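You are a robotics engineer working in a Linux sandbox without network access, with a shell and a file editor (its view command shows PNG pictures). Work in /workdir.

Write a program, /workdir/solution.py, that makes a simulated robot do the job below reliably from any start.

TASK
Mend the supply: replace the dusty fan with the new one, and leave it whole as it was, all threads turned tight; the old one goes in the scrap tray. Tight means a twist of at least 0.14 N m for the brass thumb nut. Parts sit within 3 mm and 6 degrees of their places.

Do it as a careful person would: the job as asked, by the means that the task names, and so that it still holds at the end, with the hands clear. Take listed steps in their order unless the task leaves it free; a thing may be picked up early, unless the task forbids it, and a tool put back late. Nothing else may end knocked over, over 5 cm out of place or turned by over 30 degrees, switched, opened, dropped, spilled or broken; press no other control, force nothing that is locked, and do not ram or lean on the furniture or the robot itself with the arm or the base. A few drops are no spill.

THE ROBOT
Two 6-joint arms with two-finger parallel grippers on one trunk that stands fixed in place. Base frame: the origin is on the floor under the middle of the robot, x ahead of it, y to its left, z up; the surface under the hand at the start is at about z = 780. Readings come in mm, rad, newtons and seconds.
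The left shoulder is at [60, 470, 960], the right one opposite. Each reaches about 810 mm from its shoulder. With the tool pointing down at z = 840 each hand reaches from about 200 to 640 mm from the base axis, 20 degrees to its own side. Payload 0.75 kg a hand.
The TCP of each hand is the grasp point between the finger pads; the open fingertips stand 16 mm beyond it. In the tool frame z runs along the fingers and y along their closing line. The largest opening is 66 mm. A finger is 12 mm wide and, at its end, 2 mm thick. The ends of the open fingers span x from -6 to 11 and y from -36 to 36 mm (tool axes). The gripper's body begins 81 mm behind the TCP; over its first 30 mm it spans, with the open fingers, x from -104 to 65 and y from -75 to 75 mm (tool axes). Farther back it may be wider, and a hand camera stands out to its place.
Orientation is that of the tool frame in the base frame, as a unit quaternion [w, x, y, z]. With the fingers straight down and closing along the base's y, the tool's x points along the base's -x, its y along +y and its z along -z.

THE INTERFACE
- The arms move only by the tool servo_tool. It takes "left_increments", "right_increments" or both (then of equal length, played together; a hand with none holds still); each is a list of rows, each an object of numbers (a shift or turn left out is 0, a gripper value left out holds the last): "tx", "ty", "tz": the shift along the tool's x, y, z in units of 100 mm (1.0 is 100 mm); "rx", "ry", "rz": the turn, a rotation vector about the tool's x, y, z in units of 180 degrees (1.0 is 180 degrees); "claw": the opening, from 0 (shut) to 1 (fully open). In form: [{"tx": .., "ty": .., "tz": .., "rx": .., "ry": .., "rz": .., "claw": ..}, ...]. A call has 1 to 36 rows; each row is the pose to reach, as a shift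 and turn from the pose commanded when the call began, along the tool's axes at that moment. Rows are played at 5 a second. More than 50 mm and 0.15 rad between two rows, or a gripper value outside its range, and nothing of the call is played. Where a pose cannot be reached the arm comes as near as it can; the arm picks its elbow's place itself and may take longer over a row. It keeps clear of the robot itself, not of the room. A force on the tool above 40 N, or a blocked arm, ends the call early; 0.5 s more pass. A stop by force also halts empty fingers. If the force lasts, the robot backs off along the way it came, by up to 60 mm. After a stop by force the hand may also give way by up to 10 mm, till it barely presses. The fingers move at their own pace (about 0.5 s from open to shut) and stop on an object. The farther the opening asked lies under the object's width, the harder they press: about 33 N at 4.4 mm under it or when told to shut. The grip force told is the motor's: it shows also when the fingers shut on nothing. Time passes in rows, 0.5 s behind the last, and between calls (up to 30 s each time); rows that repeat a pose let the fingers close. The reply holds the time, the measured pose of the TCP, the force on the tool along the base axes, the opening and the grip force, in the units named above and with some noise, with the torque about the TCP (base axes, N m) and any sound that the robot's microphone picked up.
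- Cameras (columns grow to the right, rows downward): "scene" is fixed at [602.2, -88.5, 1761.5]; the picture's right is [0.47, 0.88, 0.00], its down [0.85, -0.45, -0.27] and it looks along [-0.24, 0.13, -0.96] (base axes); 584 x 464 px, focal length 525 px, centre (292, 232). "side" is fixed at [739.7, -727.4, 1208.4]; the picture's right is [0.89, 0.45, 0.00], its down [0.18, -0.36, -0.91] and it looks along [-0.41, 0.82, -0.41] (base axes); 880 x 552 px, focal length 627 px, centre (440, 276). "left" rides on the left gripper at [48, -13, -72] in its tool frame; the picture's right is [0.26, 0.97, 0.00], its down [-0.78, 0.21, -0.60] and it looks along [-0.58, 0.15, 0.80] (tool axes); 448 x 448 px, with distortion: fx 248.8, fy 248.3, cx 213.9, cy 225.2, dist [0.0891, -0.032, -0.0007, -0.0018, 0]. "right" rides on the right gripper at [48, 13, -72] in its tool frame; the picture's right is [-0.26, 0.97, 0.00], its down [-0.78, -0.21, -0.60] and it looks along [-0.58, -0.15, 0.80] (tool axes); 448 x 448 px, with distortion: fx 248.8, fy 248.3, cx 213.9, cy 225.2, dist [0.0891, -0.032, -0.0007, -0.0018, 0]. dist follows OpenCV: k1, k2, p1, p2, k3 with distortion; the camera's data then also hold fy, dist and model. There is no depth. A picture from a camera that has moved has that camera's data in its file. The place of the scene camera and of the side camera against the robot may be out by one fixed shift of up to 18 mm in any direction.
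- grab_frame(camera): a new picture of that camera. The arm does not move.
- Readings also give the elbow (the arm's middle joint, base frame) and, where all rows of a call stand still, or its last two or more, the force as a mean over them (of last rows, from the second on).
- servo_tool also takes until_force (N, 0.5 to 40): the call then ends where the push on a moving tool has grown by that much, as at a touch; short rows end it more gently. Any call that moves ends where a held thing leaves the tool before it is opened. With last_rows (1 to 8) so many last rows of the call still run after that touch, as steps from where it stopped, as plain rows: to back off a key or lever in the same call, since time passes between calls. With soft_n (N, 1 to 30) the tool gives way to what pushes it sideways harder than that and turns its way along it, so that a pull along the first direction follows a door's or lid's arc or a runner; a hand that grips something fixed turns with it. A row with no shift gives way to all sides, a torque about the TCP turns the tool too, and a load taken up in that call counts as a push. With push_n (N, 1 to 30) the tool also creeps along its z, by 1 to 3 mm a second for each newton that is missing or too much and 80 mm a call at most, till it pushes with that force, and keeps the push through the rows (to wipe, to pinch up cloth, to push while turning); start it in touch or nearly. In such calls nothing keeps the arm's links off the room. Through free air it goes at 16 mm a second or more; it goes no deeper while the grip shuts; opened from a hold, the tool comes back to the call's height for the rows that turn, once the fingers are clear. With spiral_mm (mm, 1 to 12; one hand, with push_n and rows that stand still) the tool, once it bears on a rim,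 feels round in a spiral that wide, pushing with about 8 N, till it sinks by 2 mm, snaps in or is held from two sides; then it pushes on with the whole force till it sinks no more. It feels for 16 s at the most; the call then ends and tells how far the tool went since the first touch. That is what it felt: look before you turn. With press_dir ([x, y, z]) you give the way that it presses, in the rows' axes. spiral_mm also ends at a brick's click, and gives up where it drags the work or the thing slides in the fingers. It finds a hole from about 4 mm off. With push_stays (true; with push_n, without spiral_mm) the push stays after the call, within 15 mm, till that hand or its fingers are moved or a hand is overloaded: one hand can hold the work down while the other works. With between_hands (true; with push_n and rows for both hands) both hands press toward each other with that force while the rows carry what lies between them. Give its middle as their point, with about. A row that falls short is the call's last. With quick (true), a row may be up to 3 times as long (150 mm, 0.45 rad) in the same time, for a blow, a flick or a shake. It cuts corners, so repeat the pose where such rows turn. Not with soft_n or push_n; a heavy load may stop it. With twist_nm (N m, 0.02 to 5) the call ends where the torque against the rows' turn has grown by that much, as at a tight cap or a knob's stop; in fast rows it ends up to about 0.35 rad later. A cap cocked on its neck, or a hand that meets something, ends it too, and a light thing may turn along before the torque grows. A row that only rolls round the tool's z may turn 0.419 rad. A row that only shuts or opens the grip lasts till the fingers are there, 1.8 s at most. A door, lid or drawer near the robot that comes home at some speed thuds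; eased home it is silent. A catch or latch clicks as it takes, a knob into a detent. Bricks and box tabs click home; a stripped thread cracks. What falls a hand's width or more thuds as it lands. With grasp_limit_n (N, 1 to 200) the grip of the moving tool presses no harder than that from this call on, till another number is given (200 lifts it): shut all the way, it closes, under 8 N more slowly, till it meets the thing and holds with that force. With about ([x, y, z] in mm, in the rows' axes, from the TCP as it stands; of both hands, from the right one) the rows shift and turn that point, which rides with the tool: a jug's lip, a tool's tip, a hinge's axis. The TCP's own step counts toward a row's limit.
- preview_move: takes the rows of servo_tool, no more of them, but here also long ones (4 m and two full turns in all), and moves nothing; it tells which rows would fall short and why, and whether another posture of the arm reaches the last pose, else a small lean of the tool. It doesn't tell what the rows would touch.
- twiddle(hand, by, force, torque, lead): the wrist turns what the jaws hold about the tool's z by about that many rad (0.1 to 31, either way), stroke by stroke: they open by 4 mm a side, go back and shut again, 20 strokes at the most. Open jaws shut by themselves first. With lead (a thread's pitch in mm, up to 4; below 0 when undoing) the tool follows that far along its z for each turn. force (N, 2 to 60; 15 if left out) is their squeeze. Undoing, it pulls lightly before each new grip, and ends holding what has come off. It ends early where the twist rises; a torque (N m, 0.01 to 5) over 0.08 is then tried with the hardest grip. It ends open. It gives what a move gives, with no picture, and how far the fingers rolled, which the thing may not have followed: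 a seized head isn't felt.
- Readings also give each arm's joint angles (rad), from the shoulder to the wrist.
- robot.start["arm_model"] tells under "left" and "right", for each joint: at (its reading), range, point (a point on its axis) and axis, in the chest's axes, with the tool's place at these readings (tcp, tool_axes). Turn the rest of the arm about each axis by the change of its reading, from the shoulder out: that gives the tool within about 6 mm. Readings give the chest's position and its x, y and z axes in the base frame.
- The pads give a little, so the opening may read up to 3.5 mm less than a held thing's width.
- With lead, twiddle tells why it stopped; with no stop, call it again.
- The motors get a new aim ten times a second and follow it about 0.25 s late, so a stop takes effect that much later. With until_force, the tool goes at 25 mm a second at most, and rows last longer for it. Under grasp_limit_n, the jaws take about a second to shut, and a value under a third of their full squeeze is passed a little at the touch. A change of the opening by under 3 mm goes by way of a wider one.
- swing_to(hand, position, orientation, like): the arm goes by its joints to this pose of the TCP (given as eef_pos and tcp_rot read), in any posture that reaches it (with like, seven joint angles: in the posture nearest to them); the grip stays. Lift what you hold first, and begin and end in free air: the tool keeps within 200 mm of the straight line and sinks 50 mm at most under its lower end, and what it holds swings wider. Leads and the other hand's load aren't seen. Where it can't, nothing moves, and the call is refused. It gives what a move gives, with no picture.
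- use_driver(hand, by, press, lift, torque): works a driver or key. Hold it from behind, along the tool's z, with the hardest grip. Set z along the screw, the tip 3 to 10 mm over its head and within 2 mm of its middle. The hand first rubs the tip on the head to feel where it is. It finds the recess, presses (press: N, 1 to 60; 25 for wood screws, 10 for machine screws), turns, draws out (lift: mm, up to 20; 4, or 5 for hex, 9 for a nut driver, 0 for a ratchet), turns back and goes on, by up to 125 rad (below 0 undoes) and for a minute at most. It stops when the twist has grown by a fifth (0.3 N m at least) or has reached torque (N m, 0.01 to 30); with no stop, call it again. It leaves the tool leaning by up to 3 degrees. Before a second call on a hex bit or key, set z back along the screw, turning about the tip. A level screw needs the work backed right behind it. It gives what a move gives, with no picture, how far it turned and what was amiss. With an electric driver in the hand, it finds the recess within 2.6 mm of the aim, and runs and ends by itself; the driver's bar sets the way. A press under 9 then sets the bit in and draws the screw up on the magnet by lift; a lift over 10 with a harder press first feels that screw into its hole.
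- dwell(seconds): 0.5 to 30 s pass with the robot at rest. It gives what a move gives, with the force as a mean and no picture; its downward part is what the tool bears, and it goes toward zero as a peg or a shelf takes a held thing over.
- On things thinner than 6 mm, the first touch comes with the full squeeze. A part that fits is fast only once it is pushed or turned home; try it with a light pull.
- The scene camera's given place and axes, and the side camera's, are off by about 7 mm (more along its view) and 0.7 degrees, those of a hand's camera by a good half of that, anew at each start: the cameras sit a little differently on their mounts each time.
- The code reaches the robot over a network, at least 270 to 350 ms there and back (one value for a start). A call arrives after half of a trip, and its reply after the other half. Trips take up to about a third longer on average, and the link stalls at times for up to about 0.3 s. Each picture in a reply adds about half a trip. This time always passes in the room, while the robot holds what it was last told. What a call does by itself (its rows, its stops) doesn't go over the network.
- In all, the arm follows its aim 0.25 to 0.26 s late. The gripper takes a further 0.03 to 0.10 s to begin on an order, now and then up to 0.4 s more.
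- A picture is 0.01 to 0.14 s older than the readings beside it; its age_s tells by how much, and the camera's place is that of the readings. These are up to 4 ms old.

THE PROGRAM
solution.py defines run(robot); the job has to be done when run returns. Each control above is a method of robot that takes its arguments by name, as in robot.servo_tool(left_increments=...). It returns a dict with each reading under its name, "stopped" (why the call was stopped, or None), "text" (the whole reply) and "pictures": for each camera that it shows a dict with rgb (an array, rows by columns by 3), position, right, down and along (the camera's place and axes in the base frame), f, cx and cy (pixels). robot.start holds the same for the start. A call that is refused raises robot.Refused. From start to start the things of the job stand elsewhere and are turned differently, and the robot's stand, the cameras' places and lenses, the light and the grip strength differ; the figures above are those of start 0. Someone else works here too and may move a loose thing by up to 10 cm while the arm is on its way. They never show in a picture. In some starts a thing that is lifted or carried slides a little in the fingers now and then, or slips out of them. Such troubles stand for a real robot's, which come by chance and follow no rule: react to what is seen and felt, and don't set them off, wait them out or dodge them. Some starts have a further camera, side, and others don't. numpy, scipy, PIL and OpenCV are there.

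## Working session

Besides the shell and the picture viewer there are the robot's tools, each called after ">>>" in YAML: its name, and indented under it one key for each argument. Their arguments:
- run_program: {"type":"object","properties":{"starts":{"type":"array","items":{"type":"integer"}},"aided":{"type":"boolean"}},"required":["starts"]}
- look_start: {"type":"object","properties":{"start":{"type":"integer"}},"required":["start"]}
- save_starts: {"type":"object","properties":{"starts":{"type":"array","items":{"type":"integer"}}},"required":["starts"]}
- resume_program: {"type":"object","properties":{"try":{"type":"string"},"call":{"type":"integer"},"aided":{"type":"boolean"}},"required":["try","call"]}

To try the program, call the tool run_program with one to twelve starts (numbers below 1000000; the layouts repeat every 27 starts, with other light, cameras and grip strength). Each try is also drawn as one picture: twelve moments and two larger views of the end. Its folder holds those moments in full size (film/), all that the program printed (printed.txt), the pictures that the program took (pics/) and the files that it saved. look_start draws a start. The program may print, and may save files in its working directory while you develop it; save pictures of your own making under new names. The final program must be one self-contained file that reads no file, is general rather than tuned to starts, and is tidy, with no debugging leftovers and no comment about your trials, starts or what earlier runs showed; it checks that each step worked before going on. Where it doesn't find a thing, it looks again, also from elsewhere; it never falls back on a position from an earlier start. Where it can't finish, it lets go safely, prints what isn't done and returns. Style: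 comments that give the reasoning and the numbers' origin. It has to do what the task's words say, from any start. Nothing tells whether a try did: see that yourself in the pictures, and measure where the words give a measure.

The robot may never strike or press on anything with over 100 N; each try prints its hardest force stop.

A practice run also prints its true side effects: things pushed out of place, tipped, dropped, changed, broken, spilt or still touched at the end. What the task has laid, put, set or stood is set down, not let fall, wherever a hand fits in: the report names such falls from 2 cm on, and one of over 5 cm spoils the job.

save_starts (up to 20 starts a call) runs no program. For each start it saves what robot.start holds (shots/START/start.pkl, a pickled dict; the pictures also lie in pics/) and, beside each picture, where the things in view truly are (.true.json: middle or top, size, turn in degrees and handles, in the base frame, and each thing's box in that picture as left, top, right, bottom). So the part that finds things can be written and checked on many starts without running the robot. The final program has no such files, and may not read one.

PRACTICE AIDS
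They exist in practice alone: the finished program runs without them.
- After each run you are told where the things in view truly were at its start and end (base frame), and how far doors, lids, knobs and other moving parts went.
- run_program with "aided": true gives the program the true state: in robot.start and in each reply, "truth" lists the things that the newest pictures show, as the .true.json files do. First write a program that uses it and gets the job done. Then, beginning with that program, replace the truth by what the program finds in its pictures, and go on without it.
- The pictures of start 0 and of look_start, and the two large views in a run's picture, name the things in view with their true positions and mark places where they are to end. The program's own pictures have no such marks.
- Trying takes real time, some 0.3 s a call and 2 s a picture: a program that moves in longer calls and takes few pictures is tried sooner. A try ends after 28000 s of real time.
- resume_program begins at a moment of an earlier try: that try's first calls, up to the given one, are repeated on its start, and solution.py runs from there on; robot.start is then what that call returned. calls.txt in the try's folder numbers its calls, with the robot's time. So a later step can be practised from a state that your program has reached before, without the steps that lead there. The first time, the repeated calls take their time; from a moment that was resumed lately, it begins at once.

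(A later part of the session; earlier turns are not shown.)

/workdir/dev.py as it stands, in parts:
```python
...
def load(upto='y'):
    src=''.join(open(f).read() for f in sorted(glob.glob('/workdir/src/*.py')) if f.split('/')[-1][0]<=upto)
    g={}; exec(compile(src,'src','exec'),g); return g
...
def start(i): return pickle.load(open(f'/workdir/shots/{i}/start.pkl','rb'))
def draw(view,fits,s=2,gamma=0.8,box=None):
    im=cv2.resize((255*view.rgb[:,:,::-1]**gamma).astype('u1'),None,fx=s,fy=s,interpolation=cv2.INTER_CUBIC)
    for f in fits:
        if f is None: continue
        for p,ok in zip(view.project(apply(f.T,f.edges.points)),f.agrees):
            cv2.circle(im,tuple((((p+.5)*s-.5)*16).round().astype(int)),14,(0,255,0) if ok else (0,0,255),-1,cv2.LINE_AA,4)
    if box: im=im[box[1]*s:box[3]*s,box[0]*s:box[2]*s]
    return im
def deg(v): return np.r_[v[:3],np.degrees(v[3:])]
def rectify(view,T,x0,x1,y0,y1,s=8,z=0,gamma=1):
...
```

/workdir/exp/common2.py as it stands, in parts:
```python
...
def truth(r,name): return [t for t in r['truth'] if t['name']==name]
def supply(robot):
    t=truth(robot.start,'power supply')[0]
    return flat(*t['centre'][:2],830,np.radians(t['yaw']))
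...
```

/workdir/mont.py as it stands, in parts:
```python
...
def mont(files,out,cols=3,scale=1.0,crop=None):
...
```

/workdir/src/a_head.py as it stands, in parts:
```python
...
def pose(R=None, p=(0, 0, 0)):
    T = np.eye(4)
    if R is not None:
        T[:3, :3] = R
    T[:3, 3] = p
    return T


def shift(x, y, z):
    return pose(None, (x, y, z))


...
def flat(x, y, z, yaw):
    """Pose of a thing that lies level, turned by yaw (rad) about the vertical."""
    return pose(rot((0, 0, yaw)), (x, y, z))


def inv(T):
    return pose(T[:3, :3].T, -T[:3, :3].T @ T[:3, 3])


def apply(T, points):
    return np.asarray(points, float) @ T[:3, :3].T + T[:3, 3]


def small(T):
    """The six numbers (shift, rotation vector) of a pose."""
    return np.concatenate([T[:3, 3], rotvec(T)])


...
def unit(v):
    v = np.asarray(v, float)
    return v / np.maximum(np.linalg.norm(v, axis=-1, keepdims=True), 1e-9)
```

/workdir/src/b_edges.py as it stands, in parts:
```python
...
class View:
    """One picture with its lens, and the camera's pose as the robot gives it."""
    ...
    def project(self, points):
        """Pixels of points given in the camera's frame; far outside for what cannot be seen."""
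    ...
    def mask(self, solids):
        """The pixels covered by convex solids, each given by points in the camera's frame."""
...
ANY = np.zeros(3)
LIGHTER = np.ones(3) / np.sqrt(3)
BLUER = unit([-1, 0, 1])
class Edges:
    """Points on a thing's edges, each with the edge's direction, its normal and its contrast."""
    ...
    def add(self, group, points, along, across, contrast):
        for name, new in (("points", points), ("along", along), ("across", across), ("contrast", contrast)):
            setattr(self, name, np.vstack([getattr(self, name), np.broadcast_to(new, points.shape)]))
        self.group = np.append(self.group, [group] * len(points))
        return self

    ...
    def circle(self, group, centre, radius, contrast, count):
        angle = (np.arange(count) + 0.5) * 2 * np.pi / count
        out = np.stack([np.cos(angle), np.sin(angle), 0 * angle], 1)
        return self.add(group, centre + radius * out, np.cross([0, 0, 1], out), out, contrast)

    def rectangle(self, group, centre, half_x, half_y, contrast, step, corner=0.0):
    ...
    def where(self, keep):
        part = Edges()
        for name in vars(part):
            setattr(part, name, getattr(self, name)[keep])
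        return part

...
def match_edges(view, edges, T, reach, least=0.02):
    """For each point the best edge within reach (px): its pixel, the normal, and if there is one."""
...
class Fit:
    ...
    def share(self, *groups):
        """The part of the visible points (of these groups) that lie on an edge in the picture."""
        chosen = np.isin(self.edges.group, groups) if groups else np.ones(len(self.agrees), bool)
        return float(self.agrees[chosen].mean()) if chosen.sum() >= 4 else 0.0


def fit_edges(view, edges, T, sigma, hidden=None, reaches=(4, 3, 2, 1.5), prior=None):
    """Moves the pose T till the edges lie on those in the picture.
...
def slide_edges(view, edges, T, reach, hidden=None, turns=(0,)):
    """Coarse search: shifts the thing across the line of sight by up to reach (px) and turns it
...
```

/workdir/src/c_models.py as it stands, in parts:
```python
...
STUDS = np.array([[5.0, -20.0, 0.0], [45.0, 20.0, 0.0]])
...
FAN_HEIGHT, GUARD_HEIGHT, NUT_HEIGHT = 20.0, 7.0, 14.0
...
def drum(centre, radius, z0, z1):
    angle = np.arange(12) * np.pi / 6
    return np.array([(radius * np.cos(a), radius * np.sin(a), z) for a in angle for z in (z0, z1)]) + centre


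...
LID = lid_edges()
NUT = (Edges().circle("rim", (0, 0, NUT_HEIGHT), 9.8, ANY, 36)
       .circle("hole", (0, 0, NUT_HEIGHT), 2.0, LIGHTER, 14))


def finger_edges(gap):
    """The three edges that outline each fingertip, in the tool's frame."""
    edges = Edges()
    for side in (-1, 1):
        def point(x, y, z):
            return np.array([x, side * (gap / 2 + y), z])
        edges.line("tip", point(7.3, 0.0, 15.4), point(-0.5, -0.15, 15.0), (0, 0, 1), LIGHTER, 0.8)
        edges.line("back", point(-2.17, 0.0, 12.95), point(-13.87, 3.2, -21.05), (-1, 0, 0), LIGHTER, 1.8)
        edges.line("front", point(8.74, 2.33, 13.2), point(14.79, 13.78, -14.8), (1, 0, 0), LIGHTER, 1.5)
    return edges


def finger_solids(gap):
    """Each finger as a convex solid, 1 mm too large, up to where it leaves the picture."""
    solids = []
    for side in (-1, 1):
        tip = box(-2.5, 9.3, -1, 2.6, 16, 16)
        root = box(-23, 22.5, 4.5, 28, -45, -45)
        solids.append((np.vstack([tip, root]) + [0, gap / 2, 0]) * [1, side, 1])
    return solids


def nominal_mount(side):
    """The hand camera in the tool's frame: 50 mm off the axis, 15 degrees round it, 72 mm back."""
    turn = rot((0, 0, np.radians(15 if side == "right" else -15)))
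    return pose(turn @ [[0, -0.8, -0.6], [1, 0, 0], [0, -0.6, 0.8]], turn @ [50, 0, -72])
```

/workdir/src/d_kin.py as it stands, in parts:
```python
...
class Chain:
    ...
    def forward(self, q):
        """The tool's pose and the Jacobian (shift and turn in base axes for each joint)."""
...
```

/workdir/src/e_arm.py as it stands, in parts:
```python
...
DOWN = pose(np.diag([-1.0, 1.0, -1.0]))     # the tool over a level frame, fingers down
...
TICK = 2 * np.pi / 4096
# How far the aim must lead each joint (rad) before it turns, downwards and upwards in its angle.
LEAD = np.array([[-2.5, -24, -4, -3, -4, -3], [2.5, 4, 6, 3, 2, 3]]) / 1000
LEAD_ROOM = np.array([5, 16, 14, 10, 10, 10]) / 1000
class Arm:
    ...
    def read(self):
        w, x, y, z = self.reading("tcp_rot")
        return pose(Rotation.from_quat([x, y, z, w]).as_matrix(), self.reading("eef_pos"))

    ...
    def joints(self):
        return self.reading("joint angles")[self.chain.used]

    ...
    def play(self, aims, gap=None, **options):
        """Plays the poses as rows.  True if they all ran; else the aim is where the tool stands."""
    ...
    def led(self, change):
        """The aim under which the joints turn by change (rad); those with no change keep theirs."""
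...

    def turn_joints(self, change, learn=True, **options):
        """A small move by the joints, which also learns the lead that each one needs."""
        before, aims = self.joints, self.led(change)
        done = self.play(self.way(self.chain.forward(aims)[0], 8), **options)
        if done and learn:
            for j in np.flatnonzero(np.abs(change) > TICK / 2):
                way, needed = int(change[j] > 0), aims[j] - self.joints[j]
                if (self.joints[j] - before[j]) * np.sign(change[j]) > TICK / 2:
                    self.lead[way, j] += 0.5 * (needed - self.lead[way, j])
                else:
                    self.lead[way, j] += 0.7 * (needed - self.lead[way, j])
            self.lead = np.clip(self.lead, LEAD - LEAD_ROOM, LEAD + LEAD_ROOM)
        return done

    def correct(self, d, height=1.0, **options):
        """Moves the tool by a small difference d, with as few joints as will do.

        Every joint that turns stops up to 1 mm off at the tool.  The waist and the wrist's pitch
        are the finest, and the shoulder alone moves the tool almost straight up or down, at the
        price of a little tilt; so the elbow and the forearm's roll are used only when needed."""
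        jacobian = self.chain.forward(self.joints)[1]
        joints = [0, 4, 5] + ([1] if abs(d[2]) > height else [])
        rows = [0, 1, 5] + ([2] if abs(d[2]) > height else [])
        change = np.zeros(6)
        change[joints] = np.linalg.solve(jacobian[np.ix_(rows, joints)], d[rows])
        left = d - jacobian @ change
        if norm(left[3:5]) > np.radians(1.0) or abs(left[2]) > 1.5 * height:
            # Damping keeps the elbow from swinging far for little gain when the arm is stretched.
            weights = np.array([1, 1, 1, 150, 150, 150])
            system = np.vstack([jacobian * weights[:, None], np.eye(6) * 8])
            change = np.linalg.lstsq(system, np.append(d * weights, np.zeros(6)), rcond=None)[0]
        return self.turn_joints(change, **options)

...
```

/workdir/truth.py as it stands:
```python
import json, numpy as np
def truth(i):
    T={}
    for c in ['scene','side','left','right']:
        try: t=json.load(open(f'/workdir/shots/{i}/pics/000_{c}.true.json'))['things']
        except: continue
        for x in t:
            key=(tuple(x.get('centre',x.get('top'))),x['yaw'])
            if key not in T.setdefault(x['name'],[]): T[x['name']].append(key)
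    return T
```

```bash
cd /workdir && cat >> dev.py <<'EOF'
def log(run): return pickle.load(open(f'/workdir/runs/{run}/log.pkl','rb'))
def pic(L,n):
    l=[l for l in L if l['name']=='grab_frame' and l['n']>=n][0]
    return l,View(list(l['r']['pictures'].values())[0])
def show(run,ns,box=None,s=1,cols=3,gamma=0.8):
    L=log(run) if isinstance(run,str) else run; ims=[]
    for n in ns:
        l,v=pic(L,n); im=draw(v,[],s=s,gamma=gamma,box=box).copy(); cv2.putText(im,str(l['n']),(3,14),0,.5,(0,255,0)); ims.append(im)
    mont.mont(ims,'/workdir/v/m.png',cols,1)
EOF
python3 -c "
from dev import *
show('009_start2',[70,76,90,134,171,186],box=(110,100,330,320),s=2)"
```

```text
(no output)
```

View /workdir/v/m.png

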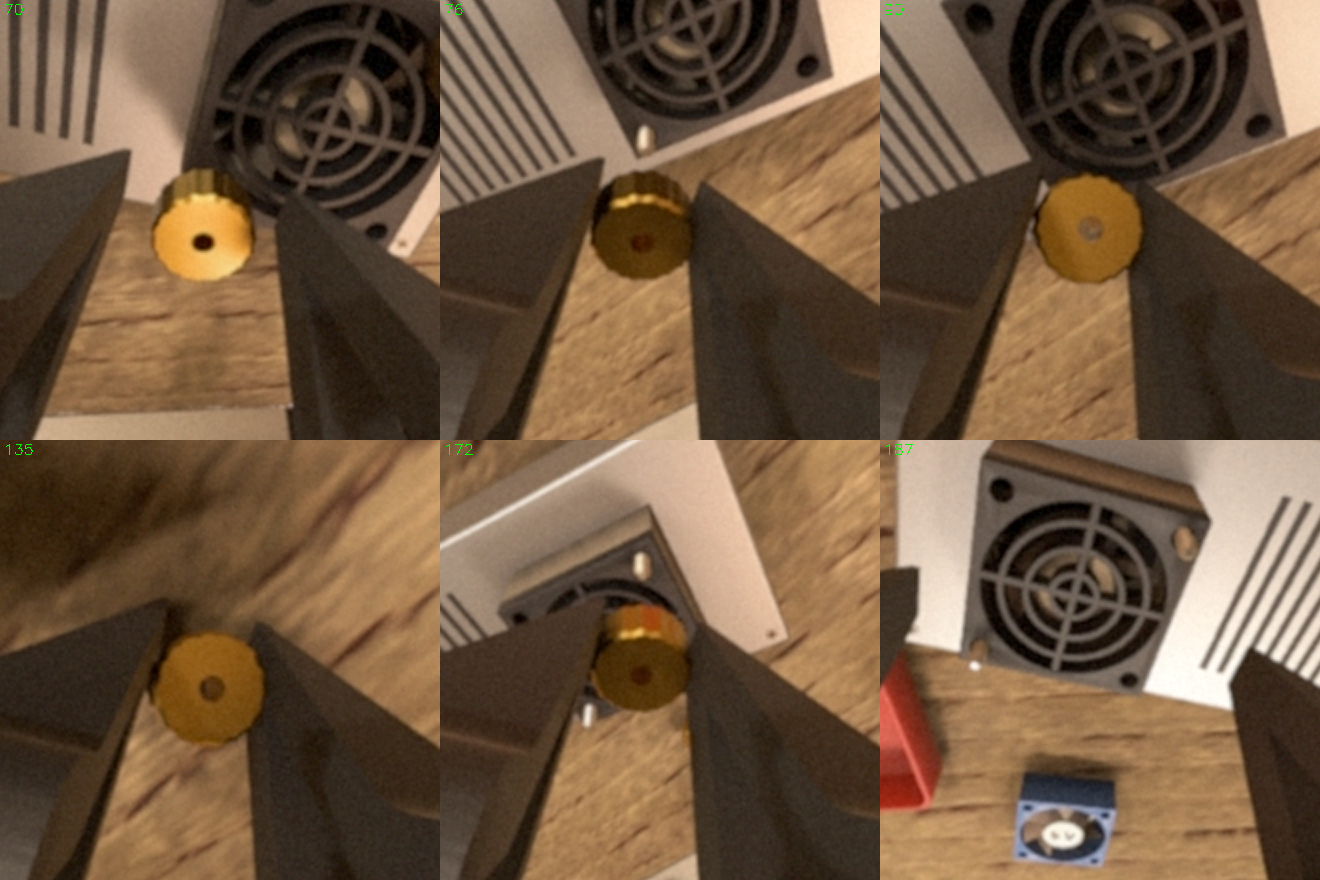

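```bash
cd /workdir && python3 - <<'EOF'
from dev import *
ims=[]
for i in range(40):
    s=start(i)
    if 'side' not in s['pictures']: continue
    v=View(s['pictures']['side']); c,yaw=truth(i)['power supply'][0]
    u,w=v.project(apply(inv(v.given),np.array(c))).astype(int)
    if u<70 or w<50: continue
    im=draw(v,[],s=3,box=(u-70,w-50,u+70,w+50)).copy(); cv2.putText(im,f'{i} {yaw}',(3,14),0,.5,(0,255,0)); ims.append(im)
print(len(ims)); mont.mont(ims[:12],'v/m.png',3,1)
EOF
grep -il "key" shots/*/pics/*.true.json | head
```

```text
40
```

View /workdir/v/m.png

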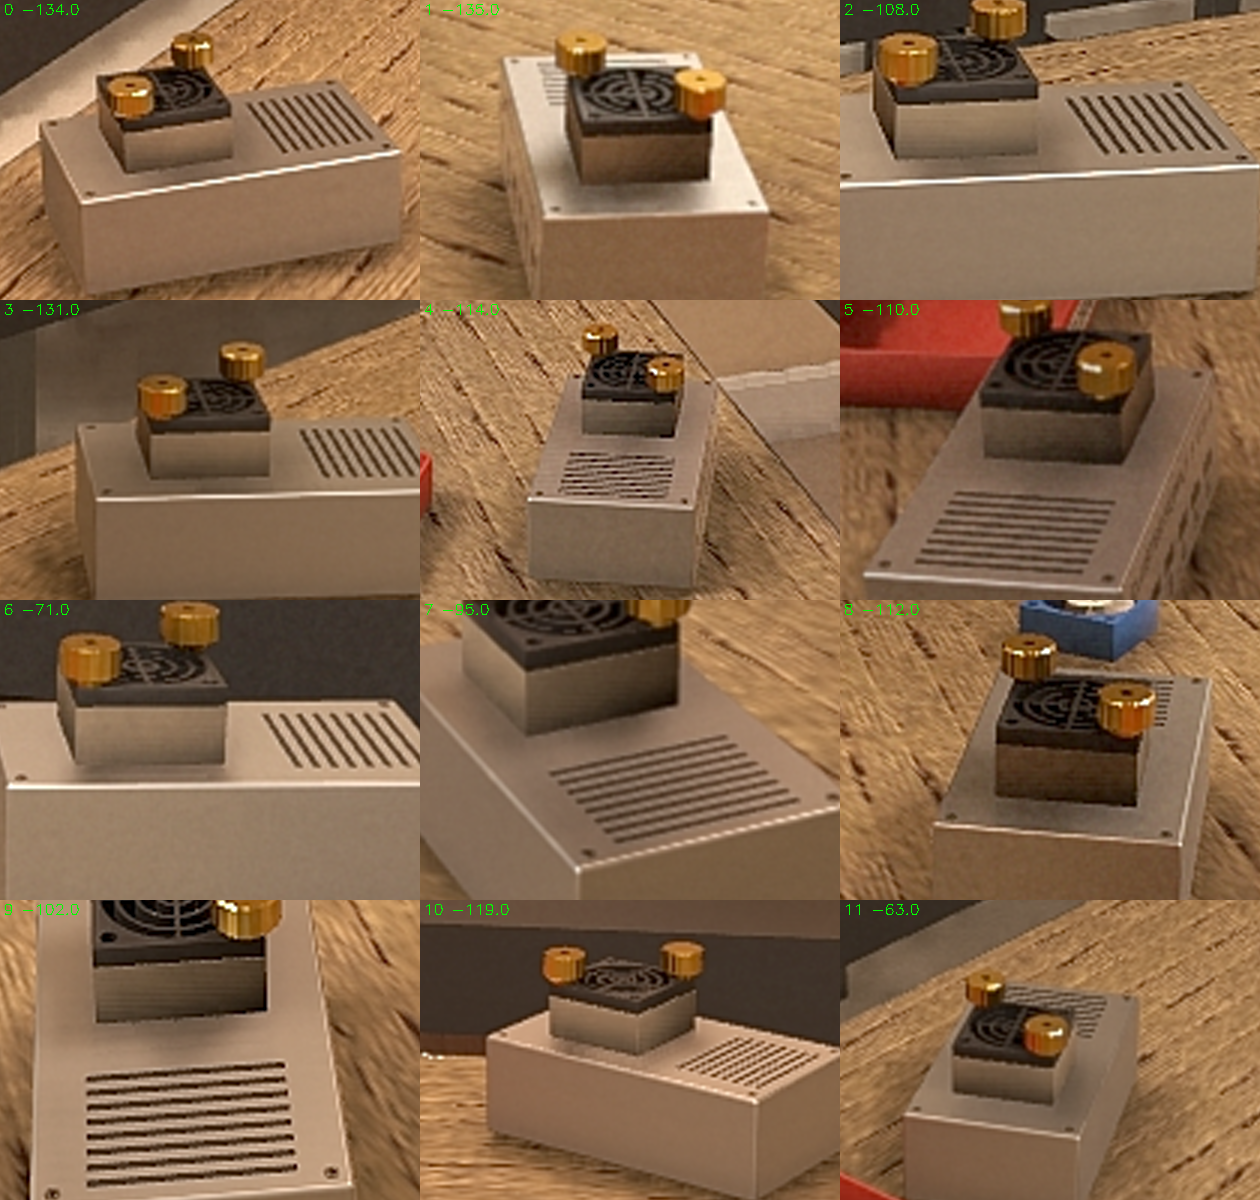

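```bash
cd /workdir && python3 - <<'EOF'
from dev import *
L=log('009_start2')
print([ (l['n'],round(float(l['T'][2,3]))) for l in L if 'T' in l and (184<l['n']<200 or 255<l['n']<270 or l['n']>345)])
ims=[]
for n,z in ((189,27),(193,27),(260,20),(264,20)):
    l,v=pic(L,n); ims.append(rectify(v,l['T']@shift(25,0,0),-30,30,-30,30,s=11,z=z,gamma=0.6))
mont.mont(ims,'v/m.png',2,1)
EOF
```

```text
[(185, 170), (187, 145), (189, 125), (191, 124), (193, 124), (195, 124), (197, 130), (199, 141), (258, 169), (260, 132), (262, 112), (264, 110), (266, 110), (268, 118), (353, 150), (355, 132)]
```

View /workdir/v/m.png

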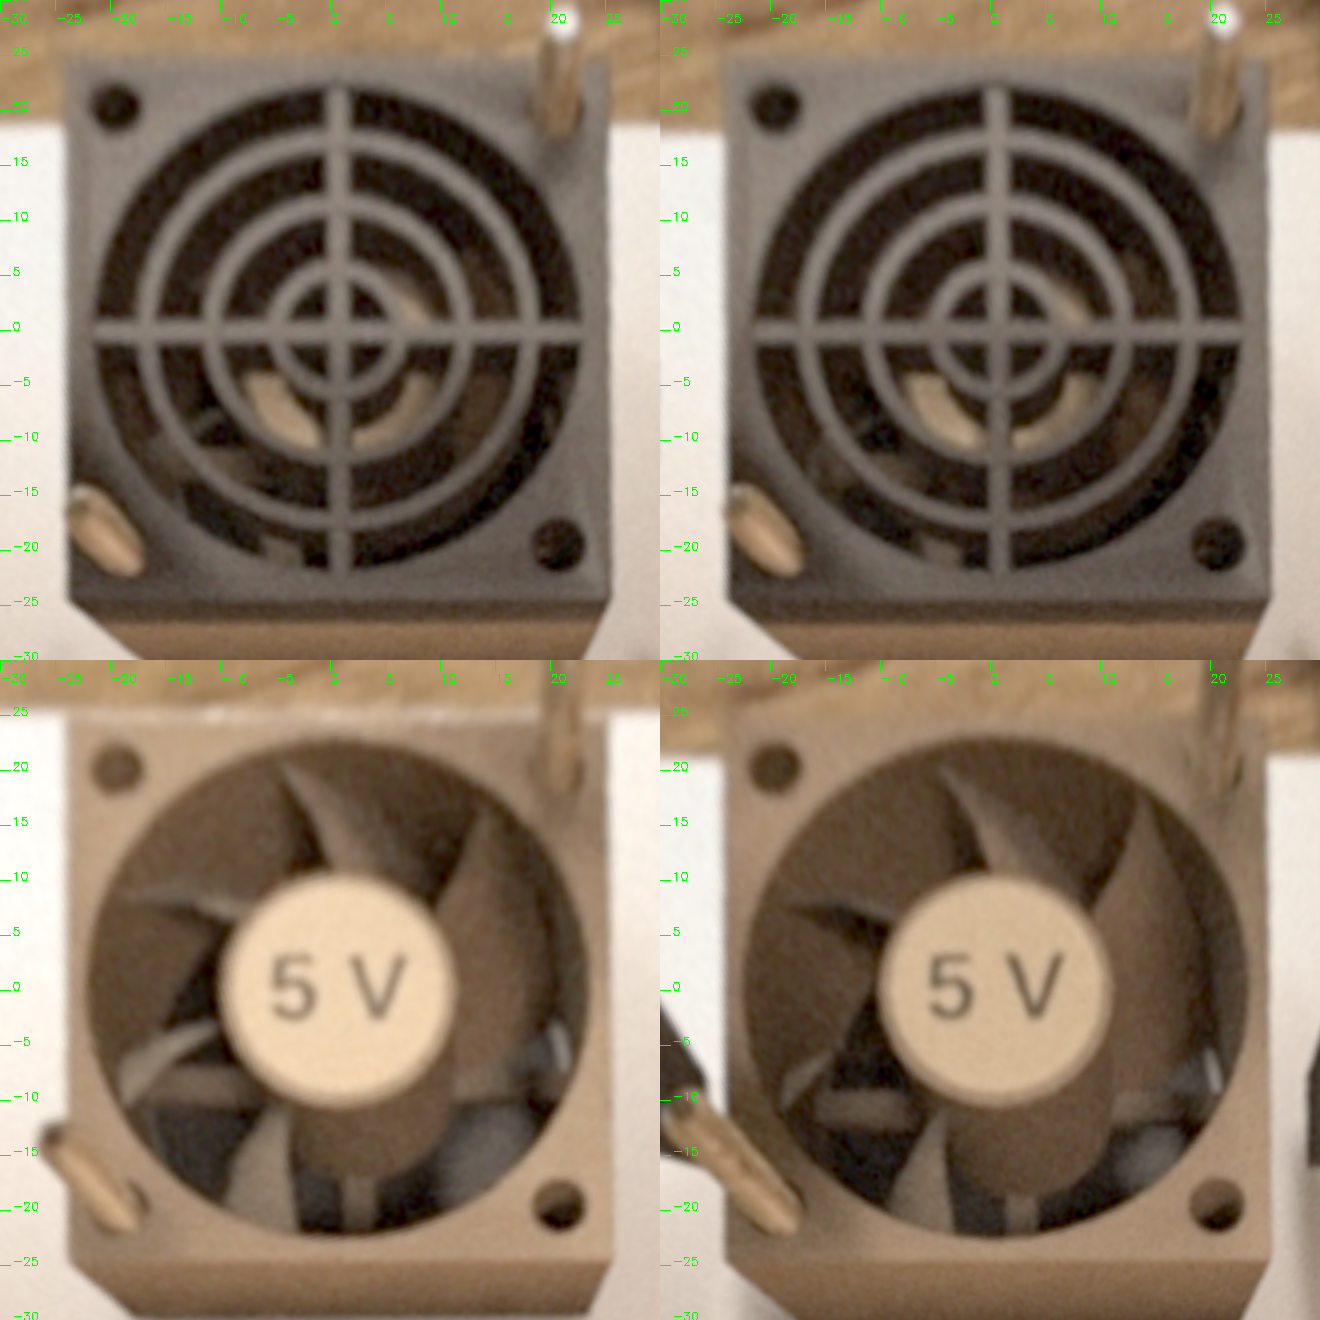

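```bash
cd /workdir
python3 - <<'EOF'
import re
s=open('src/c_models.py').read()
old=s[s.index('NUT = (Edges()'):s.index('def finger_edges')]
new='''NUT = (Edges().circle("rim", (0, 0, NUT_HEIGHT), 9.8, ANY, 36)
       .circle("hole", (0, 0, NUT_HEIGHT), 2.0, LIGHTER, 14))


def frame_edges(z, bore, tint):
    """What fans and guard share: a square top with a round opening and four corner holes."""
    edges = Edges().rectangle("outline", np.array([0, 0, z]), 24.7, 24.7, -tint, 2.5, corner=1.5)
    for x in (-20, 20):
        for y in (-20, 20):
            edges.circle("hole", (x, y, z), 2.4, LIGHTER, 10)
    return edges.circle("bore", (0, 0, z), bore, LIGHTER, 56)


def fan_edges(tint):
    return frame_edges(FAN_HEIGHT, 22.7, tint).circle("label", (0, 0, FAN_HEIGHT), 10.0, -LIGHTER, 28)


def guard_edges():
    edges = frame_edges(GUARD_HEIGHT, 22.2, ANY)
    for radius in (11.5, 17.5):
        for side in (-1, 1):
            edges.circle("ring", (0, 0, GUARD_HEIGHT), radius + 0.9 * side, -side * LIGHTER, 32)
    edges = edges.where((edges.group == "outline") | (np.abs(edges.points[:, :2]).min(1) > 2.0))
    for along, across in (np.eye(3)[[0, 1]], np.eye(3)[[1, 0]]):
        for far in (-20.3, -14.5, -8.5, 8.5, 14.5, 20.3):
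            for side in (-1, 1):
                middle = far * along + side * across + (0, 0, GUARD_HEIGHT)
                edges.add("bar", middle[None], along, side * across, -LIGHTER)
    return edges


NEW_FAN, OLD_FAN, GUARD = fan_edges(BLUER), fan_edges(ANY), guard_edges()


'''
open('src/c_models.py','w').write(s.replace(old,new))
EOF
cat > t13.py <<'EOF'
from dev import *
import collections
res=collections.defaultdict(list); ims=[]
def resid(v,f,name):
    e=f.edges; t,nm,found=match_edges(v,e,f.T,1.5)
    p=v.project(apply(f.T,e.points)); p2=v.project(apply(f.T,e.points+e.across))
    r=np.sum((t-p)*nm,1)/np.sum((p2-p)*nm,1)
    for g in set(e.group):
        for sgn in (1,-1):
            k=(e.group==g)&found&((e.contrast.sum(1)>0)==(sgn>0))
            if k.sum()>3: res[name,g,sgn].append(np.median(r[k]))
for run,G,F in (('009_start2',(185,194),(258,265)),('009_start0',(249,258),(344,361))):
    L=log(run)
    for name,E,z,(n0,n1) in (('guard',GUARD,20,G),('fan',OLD_FAN,0,F)):
        for l in L:
            if 'T' in l and n0<=l['n']<=n1:
                _,v=pic(L,l['n']); T=l['T']@shift(25,0,z)
                hid=v.mask([apply(l['mount'],s) for s in finger_solids(l['gap'])]+[apply(l['T'],drum(s,2.5,z+(7 if z else 20),35)) for s in STUDS])
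                f=fit_edges(v,E,T,(5,5,5,3,3,3),hid,reaches=(3,2,1.5)); resid(v,f,name)
                print(run,name,l['n'],deg(small(inv(T)@f.T)),{g:round(f.share(g),2) for g in sorted(set(E.group))})
        ims.append(draw(v,[f],s=2,box=(60,0,380,320)))
for k in sorted(res): print(k,np.mean(res[k]).round(2),np.std(res[k]).round(2))
mont.mont(ims,'v/m.png',2,1)
EOF
python3 t13.py | sed 's/np.str_//g'
```

```text
009_start2 guard 185 [ 0.56  0.18 -0.23 -0.92  0.67  0.29] {('bar'): 0.92, ('bore'): 1.0, ('hole'): 0.83, ('outline'): 1.0, ('ring'): 0.96}
009_start2 guard 187 [ 0.63  0.17 -0.05 -0.43  0.6   0.37] {('bar'): 1.0, ('bore'): 1.0, ('hole'): 0.91, ('outline'): 0.97, ('ring'): 0.95}
009_start2 guard 189 [ 0.66  0.1  -0.04 -0.45  0.57  0.38] {('bar'): 1.0, ('bore'): 1.0, ('hole'): 0.75, ('outline'): 0.94, ('ring'): 0.91}
009_start2 guard 191 [ 0.68  0.13 -0.02 -0.48  0.47  0.37] {('bar'): 1.0, ('bore'): 1.0, ('hole'): 0.78, ('outline'): 0.94, ('ring'): 0.91}
009_start2 guard 193 [ 0.64  0.09  0.01 -0.46  0.47  0.41] {('bar'): 1.0, ('bore'): 1.0, ('hole'): 0.71, ('outline'): 0.94, ('ring'): 0.92}
009_start2 fan 258 [ 0.68 -0.47  1.07 -0.71  0.05  0.3 ] {('bore'): 0.96, ('hole'): 0.9, ('label'): 0.89, ('outline'): 1.0}
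009_start2 fan 260 [ 0.75 -0.22  0.63 -0.22  0.19  0.41] {('bore'): 1.0, ('hole'): 0.91, ('label'): 0.68, ('outline'): 0.77}
009_start2 fan 262 [ 0.79 -0.14  0.68 -0.02 -0.58  0.18] {('bore'): 0.98, ('hole'): 0.83, ('label'): 0.39, ('outline'): 0.86}
009_start2 fan 264 [ 0.72 -0.43  0.81 -0.29 -0.53  0.22] {('bore'): 1.0, ('hole'): 0.83, ('label'): 0.39, ('outline'): 0.82}
009_start0 guard 253 [ 0.33  0.44  0.71 -0.23 -0.15 -0.07] {('bar'): 0.88, ('bore'): 0.98, ('hole'): 1.0, ('outline'): 1.0, ('ring'): 0.95}
009_start0 guard 255 [ 0.31  0.38  0.81 -0.03  0.02 -0.06] {('bar'): 0.92, ('bore'): 0.98, ('hole'): 0.95, ('outline'): 1.0, ('ring'): 0.9}
009_start0 guard 257 [ 0.18  0.27  0.76  0.09 -0.16 -0.12] {('bar'): 0.62, ('bore'): 0.98, ('hole'): 0.85, ('outline'): 1.0, ('ring'): 0.68}
009_start0 fan 346 [ 0.4   0.02  1.84 -0.22 -0.67  0.04] {('bore'): 1.0, ('hole'): 0.9, ('label'): 0.75, ('outline'): 1.0}
009_start0 fan 348 [ 0.32  0.05  1.34  0.05 -0.54  0.02] {('bore'): 1.0, ('hole'): 0.85, ('label'): 0.36, ('outline'): 1.0}
009_start0 fan 350 [ 0.3   0.11  1.05  0.2  -0.49 -0.  ] {('bore'): 1.0, ('hole'): 0.85, ('label'): 0.32, ('outline'): 0.97}
009_start0 fan 352 [ 0.29  0.08  1.05  0.2  -0.49  0.02] {('bore'): 1.0, ('hole'): 0.75, ('label'): 0.29, ('outline'): 0.97}
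009_start0 fan 354 [ 0.23  0.1   1.04  0.2  -0.35  0.03] {('bore'): 1.0, ('hole'): 0.75, ('label'): 0.32, ('outline'): 0.97}
009_start0 fan 356 [ 0.33  0.1   1.05  0.23 -0.61 -0.02] {('bore'): 1.0, ('hole'): 0.75, ('label'): 0.32, ('outline'): 0.94}
009_start0 fan 358 [ 0.34  0.14  1.02  0.28 -0.72 -0.05] {('bore'): 1.0, ('hole'): 0.8, ('label'): 0.29, ('outline'): 0.97}
009_start0 fan 360 [ 0.31  0.09  1.08  0.16 -0.44 -0.  ] {('bore'): 1.0, ('hole'): 0.75, ('label'): 0.29, ('outline'): 0.93}
('fan', ('bore'), 1) 0.09 0.04
('fan', ('hole'), 1) 0.04 0.08
('fan', ('label'), -1) 0.26 0.19
('fan', ('outline'), -1) -0.04 0.02
('guard', ('bar'), -1) -0.05 0.07
('guard', ('bore'), 1) 0.01 0.04
('guard', ('hole'), 1) 0.02 0.07
('guard', ('outline'), -1) 0.05 0.02
('guard', ('ring'), -1) -0.13 0.1
('guard', ('ring'), 1) -0.01 0.04
```

View /workdir/v/m.png

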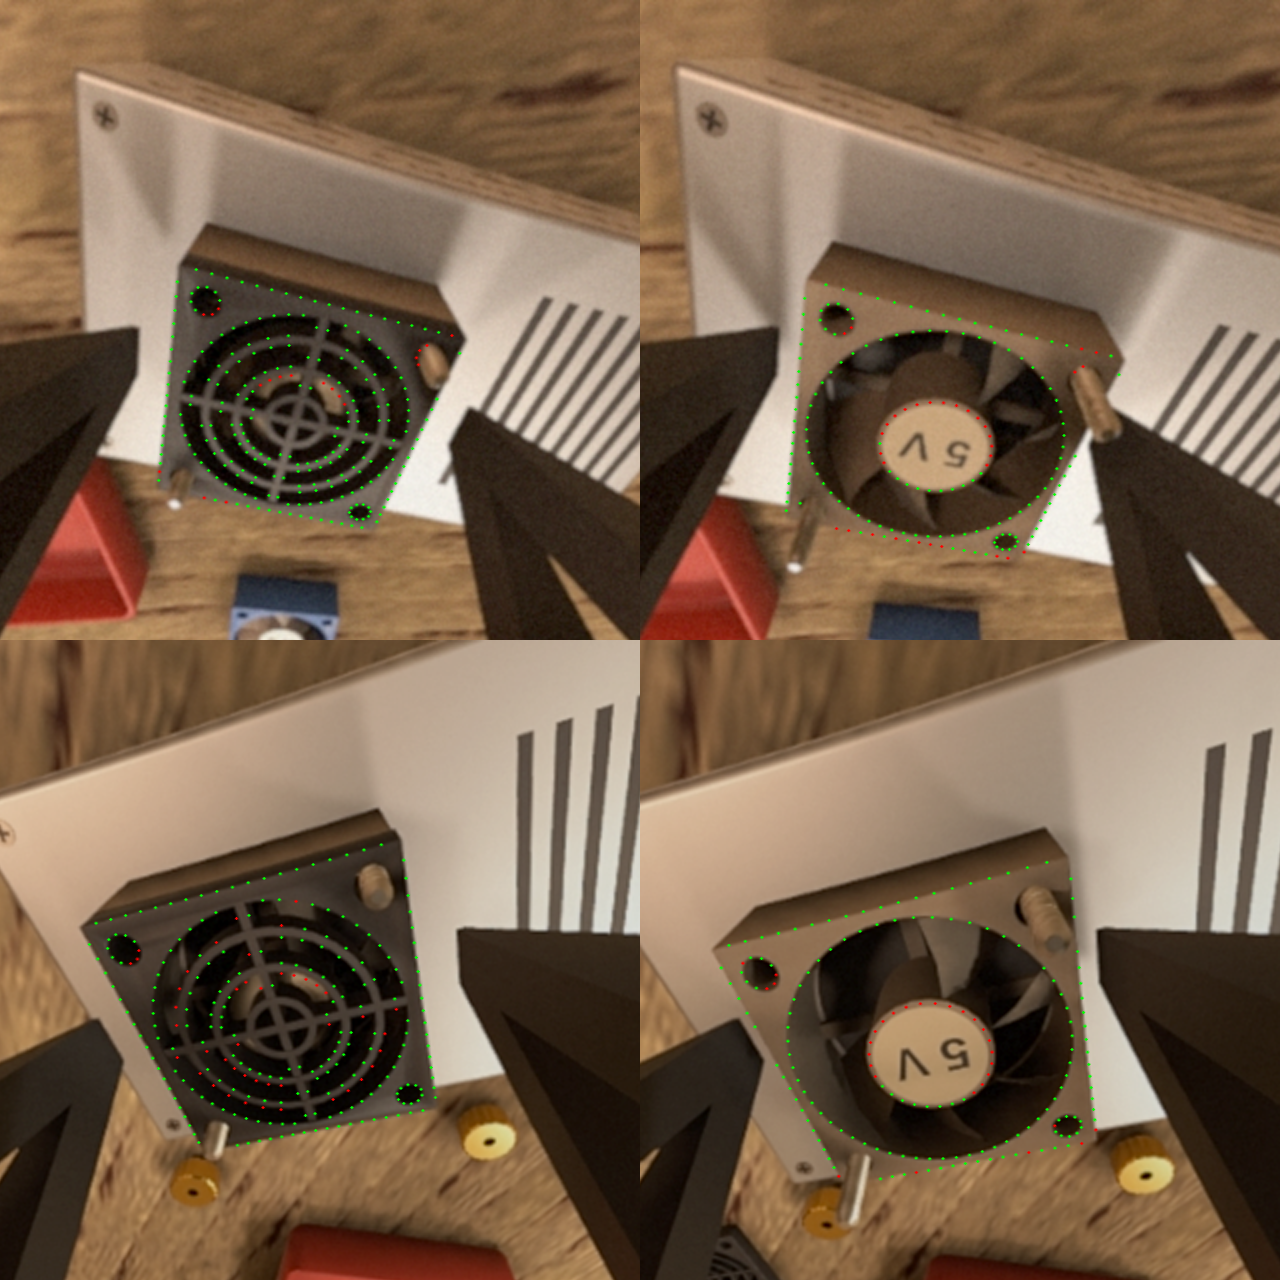

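```bash
cd /workdir && python3 - <<'EOF'
from dev import *
ims=[]
for run,ns in (('009_start2',(8,12,14)),('009_start0',(8,12,14)),('008_start8',(8,10,12))):
    L=log(run)
    for n in ns:
        l,v=pic(L,n); T=l['T']@shift(5,-20,0)
        c=inv(T)[:3,3]; T=T@flat(0,0,0,np.arctan2(c[1],c[0]))
        print(l['n'],inv(T)[:3,3])
        ims.append(rectify(v,T,-15,20,-15,15,s=12,z=41,gamma=0.7))
mont.mont(ims,'v/m.png',3,1)
EOF
```

```text
10 [ 50.03   0.   138.73]
12 [ 53.72  -0.   114.48]
14 [ 54.34  -0.   115.4 ]
10 [ 42.28   0.   125.56]
12 [ 45.78   0.   110.47]
14 [ 45.73  -0.   111.11]
8 [ 47.14   0.   133.6 ]
10 [ 46.22   0.   113.24]
12 [ 46.7   -0.   113.44]
```

View /workdir/v/m.png

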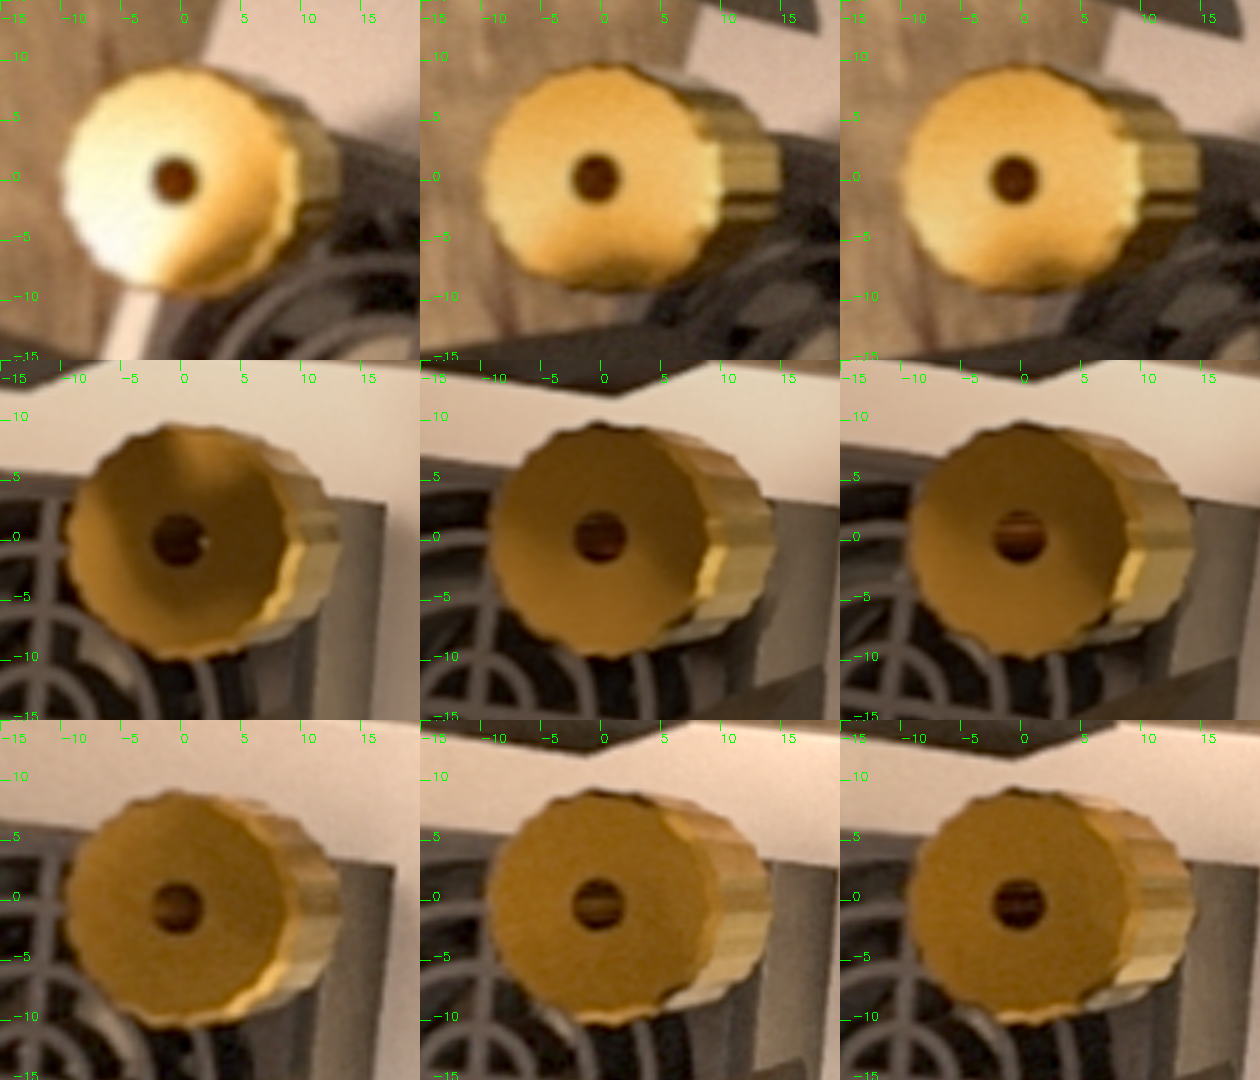

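```bash
cd /workdir && python3 - <<'EOF'
s=open('src/c_models.py').read()
old=s[s.index('NUT = (Edges()'):s.index('def frame_edges')]
new='''

def nut_edges(T):
    """The outline of a thumb nut's head and its hole, as seen with the nut at T in the camera's frame."""
    eye = inv(T)[:3, 3]
    near = unit([eye[0], eye[1], 0])
    top = Edges().circle("rim", (0, 0, NUT_HEIGHT - 0.4), 9.6, ANY, 40)
    edges = top.where(top.across @ near < 0.2)
    low = Edges().circle("skirt", (0, 0, 4.2), 9.6, ANY, 40)
    low = low.where(low.across @ near > 0.4)
    edges.add("skirt", low.points, low.along, low.across, ANY)
    return edges.circle("hole", (0, 0, NUT_HEIGHT), 2.1, LIGHTER, 16)


'''
s=s.replace(old,new)
s=s.replace('''def frame_edges(z, bore, tint):''','''def frame_edges(z, bore, tint):''').replace('24.7, 24.7','24.85, 24.85').replace('frame_edges(FAN_HEIGHT, 22.7, tint).circle("label", (0, 0, FAN_HEIGHT), 10.0,','frame_edges(FAN_HEIGHT, 22.95, tint).circle("label", (0, 0, FAN_HEIGHT - 0.5), 10.3,').replace('GUARD_HEIGHT, 22.2','GUARD_HEIGHT, 22.3').replace('radius + 0.9 * side','radius + 0.85 * side')
open('src/c_models.py','w').write(s)
s=open('src/e_arm.py').read()
old=s[s.index('    def turn_joints'):s.index('    def correct')]
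new='''    def eased(self, aims, shoulder):
        """The pose for these joint aims, but with the shoulder's where it holds that angle."""
        aims = aims.copy()
        aims[1] = shoulder + self.lead[:, 1].mean()
        return self.chain.forward(aims)[0]

    @property
    def resting(self):
        """An aim under which the arm stays where it is."""
        return self.eased(self.led(np.zeros(6)), self.joints[1])

    def turn_joints(self, change, learn=True, **options):
        """A small move by the joints, which also learns the lead that each one needs."""
        before, aims = self.joints, self.led(change)
        rows = self.way(self.chain.forward(aims)[0], 10)
        done = self.play(rows + rows[-1:] * 2 + [self.eased(aims, before[1] + change[1])], **options)
        if done and learn:
            for j in np.flatnonzero(np.abs(change) > TICK / 2):
                way, short = int(change[j] > 0), before[j] + change[j] - self.joints[j]
                if (self.joints[j] - before[j]) * np.sign(change[j]) < TICK / 2:
                    short = np.sign(change[j]) * max(1.5 * abs(short), 3 * TICK)
                self.lead[way, j] += 0.5 * short
                self.lead[1 - way, j] += 0.2 * short
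            self.lead = np.clip(self.lead, LEAD - LEAD_ROOM, LEAD + LEAD_ROOM)
        return done

    def tap(self, down, **options):
        """Lowers (or lifts) the tool by a few mm with the shoulder alone."""
        change = np.zeros(6)
        change[1] = -down / self.chain.forward(self.joints)[1][2, 1]
        return self.turn_joints(change, **options)

'''
s=s.replace(old,new).replace('[[-2.5, -24, -4, -3, -4, -3], [2.5, 4, 6, 3, 2, 3]]','[[-2.5, -28, -6, -3, -5, -3], [2.5, 4, 7, 3, 3, 3]]')
open('src/e_arm.py','w').write(s)
EOF
python3 t13.py | sed 's/np.str_//g' | cut -c1-70 | tail -22
cat > t14.py <<'EOF'
from dev import *
ims=[]
for run,ns in (('009_start2',(8,12,14,20,28,36,72,74,76)),('009_start0',(8,12,14,20,30,40,88,90,92)),('008_start8',(8,10,12))):
    L=log(run)
    for n in ns:
        l,v=pic(L,n)
        if 'T' not in l: continue
        tr=[t for t in l['r']['truth'] if 'nut' in t['name']][0]
        hid=v.mask([apply(l['mount'],s) for s in finger_solids(l['gap'])])
        T=l['T']@shift(5,-20,tr['centre'][2]-837)
        if l['gap']<25: T=l['mount']@pose(DOWN[:3,:3],(0,0,17))
        E=nut_edges(T); T1=slide_edges(v,E,T,10,hid)
        f=fit_edges(v,E,T1,(4,4,4,.1,.1,.01),hid,reaches=(3,2,1.5)); g=fit_edges(v,E,T1,(4,4,4,20,20,.01),hid,reaches=(3,2,1.5))
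        print(run,l['n'],tr['centre'][2],tr['tilt'],'upright',small(inv(T)@f.T)[:3],[round(f.share(k),2) for k in ('rim','skirt','hole')],'free',deg(small(inv(T)@g.T))[:5])
        u,w=v.project(apply(f.T,(0,0,10))).astype(int); ims.append(draw(v,[f],s=3,box=(u-45,w-45,u+45,w+45)))
mont.mont(ims,'v/m.png',5,1)
EOF
python3 t14.py
```

```text
009_start2 fan 264 [ 0.53  0.09  0.14 -0.18 -0.02  0.29] {('bore'): 1.
009_start0 guard 253 [ 0.36  0.65  0.1  -0.21 -0.04 -0.04] {('bar'): 0
009_start0 guard 255 [ 0.38  0.6   0.32 -0.04  0.08 -0.05] {('bar'): 0
009_start0 guard 257 [ 0.27  0.48  0.37  0.08 -0.12 -0.11] {('bar'): 0
009_start0 fan 346 [ 0.41  0.36  0.76 -0.23 -0.38  0.07] {('bore'): 1.
009_start0 fan 348 [ 0.36  0.3   0.73 -0.06 -0.27  0.05] {('bore'): 1.
009_start0 fan 350 [ 0.35  0.3   0.63  0.03 -0.24  0.03] {('bore'): 1.
009_start0 fan 352 [ 0.34  0.32  0.62  0.1  -0.24  0.07] {('bore'): 1.
009_start0 fan 354 [ 0.31  0.37  0.59  0.12 -0.29  0.03] {('bore'): 1.
009_start0 fan 356 [ 0.36  0.3   0.64  0.07 -0.29  0.04] {('bore'): 1.
009_start0 fan 358 [ 0.35  0.32  0.61  0.1  -0.35  0.01] {('bore'): 1.
009_start0 fan 360 [ 0.37  0.34  0.62  0.06 -0.27  0.02] {('bore'): 1.
('fan', ('bore'), 1) 0.01 0.03
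('fan', ('hole'), 1) 0.07 0.09
('fan', ('label'), -1) 0.19 0.06
('fan', ('outline'), -1) -0.02 0.02
('guard', ('bar'), -1) -0.05 0.07
('guard', ('bore'), 1) 0.01 0.04
('guard', ('hole'), 1) 0.05 0.04
('guard', ('outline'), -1) 0.01 0.01
('guard', ('ring'), -1) -0.01 0.1
('guard', ('ring'), 1) -0.01 0.04
009_start2 10 864.0 0 upright [ 0.21 -0.34 -0.3 ] [0.86, 0.79, 1.0] free [-0.13  0.01 -0.32  2.2   1.89]
009_start2 12 864.0 0 upright [-0.15  0.45  0.81] [0.74, 0.8, 0.88] free [-0.13  1.04  0.97  2.92 -0.28]
009_start2 14 864.0 0 upright [0.03 0.24 0.62] [0.74, 0.8, 0.94] free [-0.08  0.81  0.88  2.58  0.21]
009_start2 20 864.0 0 upright [0.04 0.06 0.39] [0.65, 0.8, 1.0] free [-0.04  0.46  0.51  2.07  0.24]
009_start2 29 864.0 0 upright [-0.02  0.24  1.35] [0.74, 0.6, 1.0] free [-0.03  0.85  1.68  2.57 -0.42]
009_start2 36 865.0 0 upright [0.   0.26 0.87] [0.82, 0.6, 1.0] free [ 0.22  0.66  1.01  1.64 -1.17]
009_start2 72 868.0 0 upright [ 0.65  0.21 -0.2 ] [0.94, 0.46, 1.0] free [-0.14  0.27  0.17  0.46  2.79]
009_start2 74 873.0 1 upright [0.12 0.07 0.28] [0.88, 0.85, 0.56] free [-0.28 -0.04  0.44 -0.55  2.22]
009_start2 76 892.0 1 upright [0.26 0.11 0.13] [1.0, 0.92, 0.56] free [-0.23  0.07  0.32 -0.12  2.49]
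009_start0 10 864.0 0 upright [-0.56  0.01  0.99] [0.91, 0.8, 0.88] free [-0.99  0.11  0.82  0.47  3.52]
009_start0 12 864.0 0 upright [-0.85 -0.24  1.13] [0.96, 0.93, 1.0] free [-1.12 -0.07  1.1   0.8   1.51]
009_start0 14 864.0 0 upright [-0.91 -0.28  1.33] [0.86, 0.93, 1.0] free [-1.04 -0.02  1.26  1.28  0.94]
009_start0 20 864.0 0 upright [-0.89 -0.2   1.23] [0.87, 0.87, 0.88] free [-1.02 -0.03  1.16  0.82  1.07]
009_start0 31 864.0 0 upright [-0.83 -0.1   2.01] [0.91, 0.93, 1.0] free [-0.91 -0.02  1.99  0.38  0.58]
009_start0 41 866.0 0 upright [-0.89 -0.23  1.12] [0.87, 0.93, 1.0] free [-1.2   0.06  1.18  1.44  1.56]
009_start0 88 868.0 0 upright [-0.18  0.06  0.9 ] [0.73, 0.67, 1.0] free [-0.78  0.28  1.08  0.81  2.8 ]
009_start0 90 872.0 1 upright [-0.14  0.02  0.81] [0.87, 0.75, 1.0] free [-0.72  0.25  1.03  0.81  2.8 ]
009_start0 92 889.0 1 upright [-0.02  0.07  0.79] [0.73, 0.67, 1.0] free [-0.27  0.58  0.86  2.28  1.32]
008_start8 8 864.0 0 upright [-0.77  0.62  1.6 ] [0.91, 0.87, 1.0] free [-1.02  0.64  1.53  0.08  1.6 ]
008_start8 10 864.0 0 upright [-1.05  0.34  1.64] [0.87, 0.93, 1.0] free [-1.16  0.4   1.41  0.26  1.29]
008_start8 12 864.0 0 upright [-1.09  0.3   1.6 ] [0.96, 0.93, 1.0] free [-1.28  0.39  1.48  0.41  1.48]
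```

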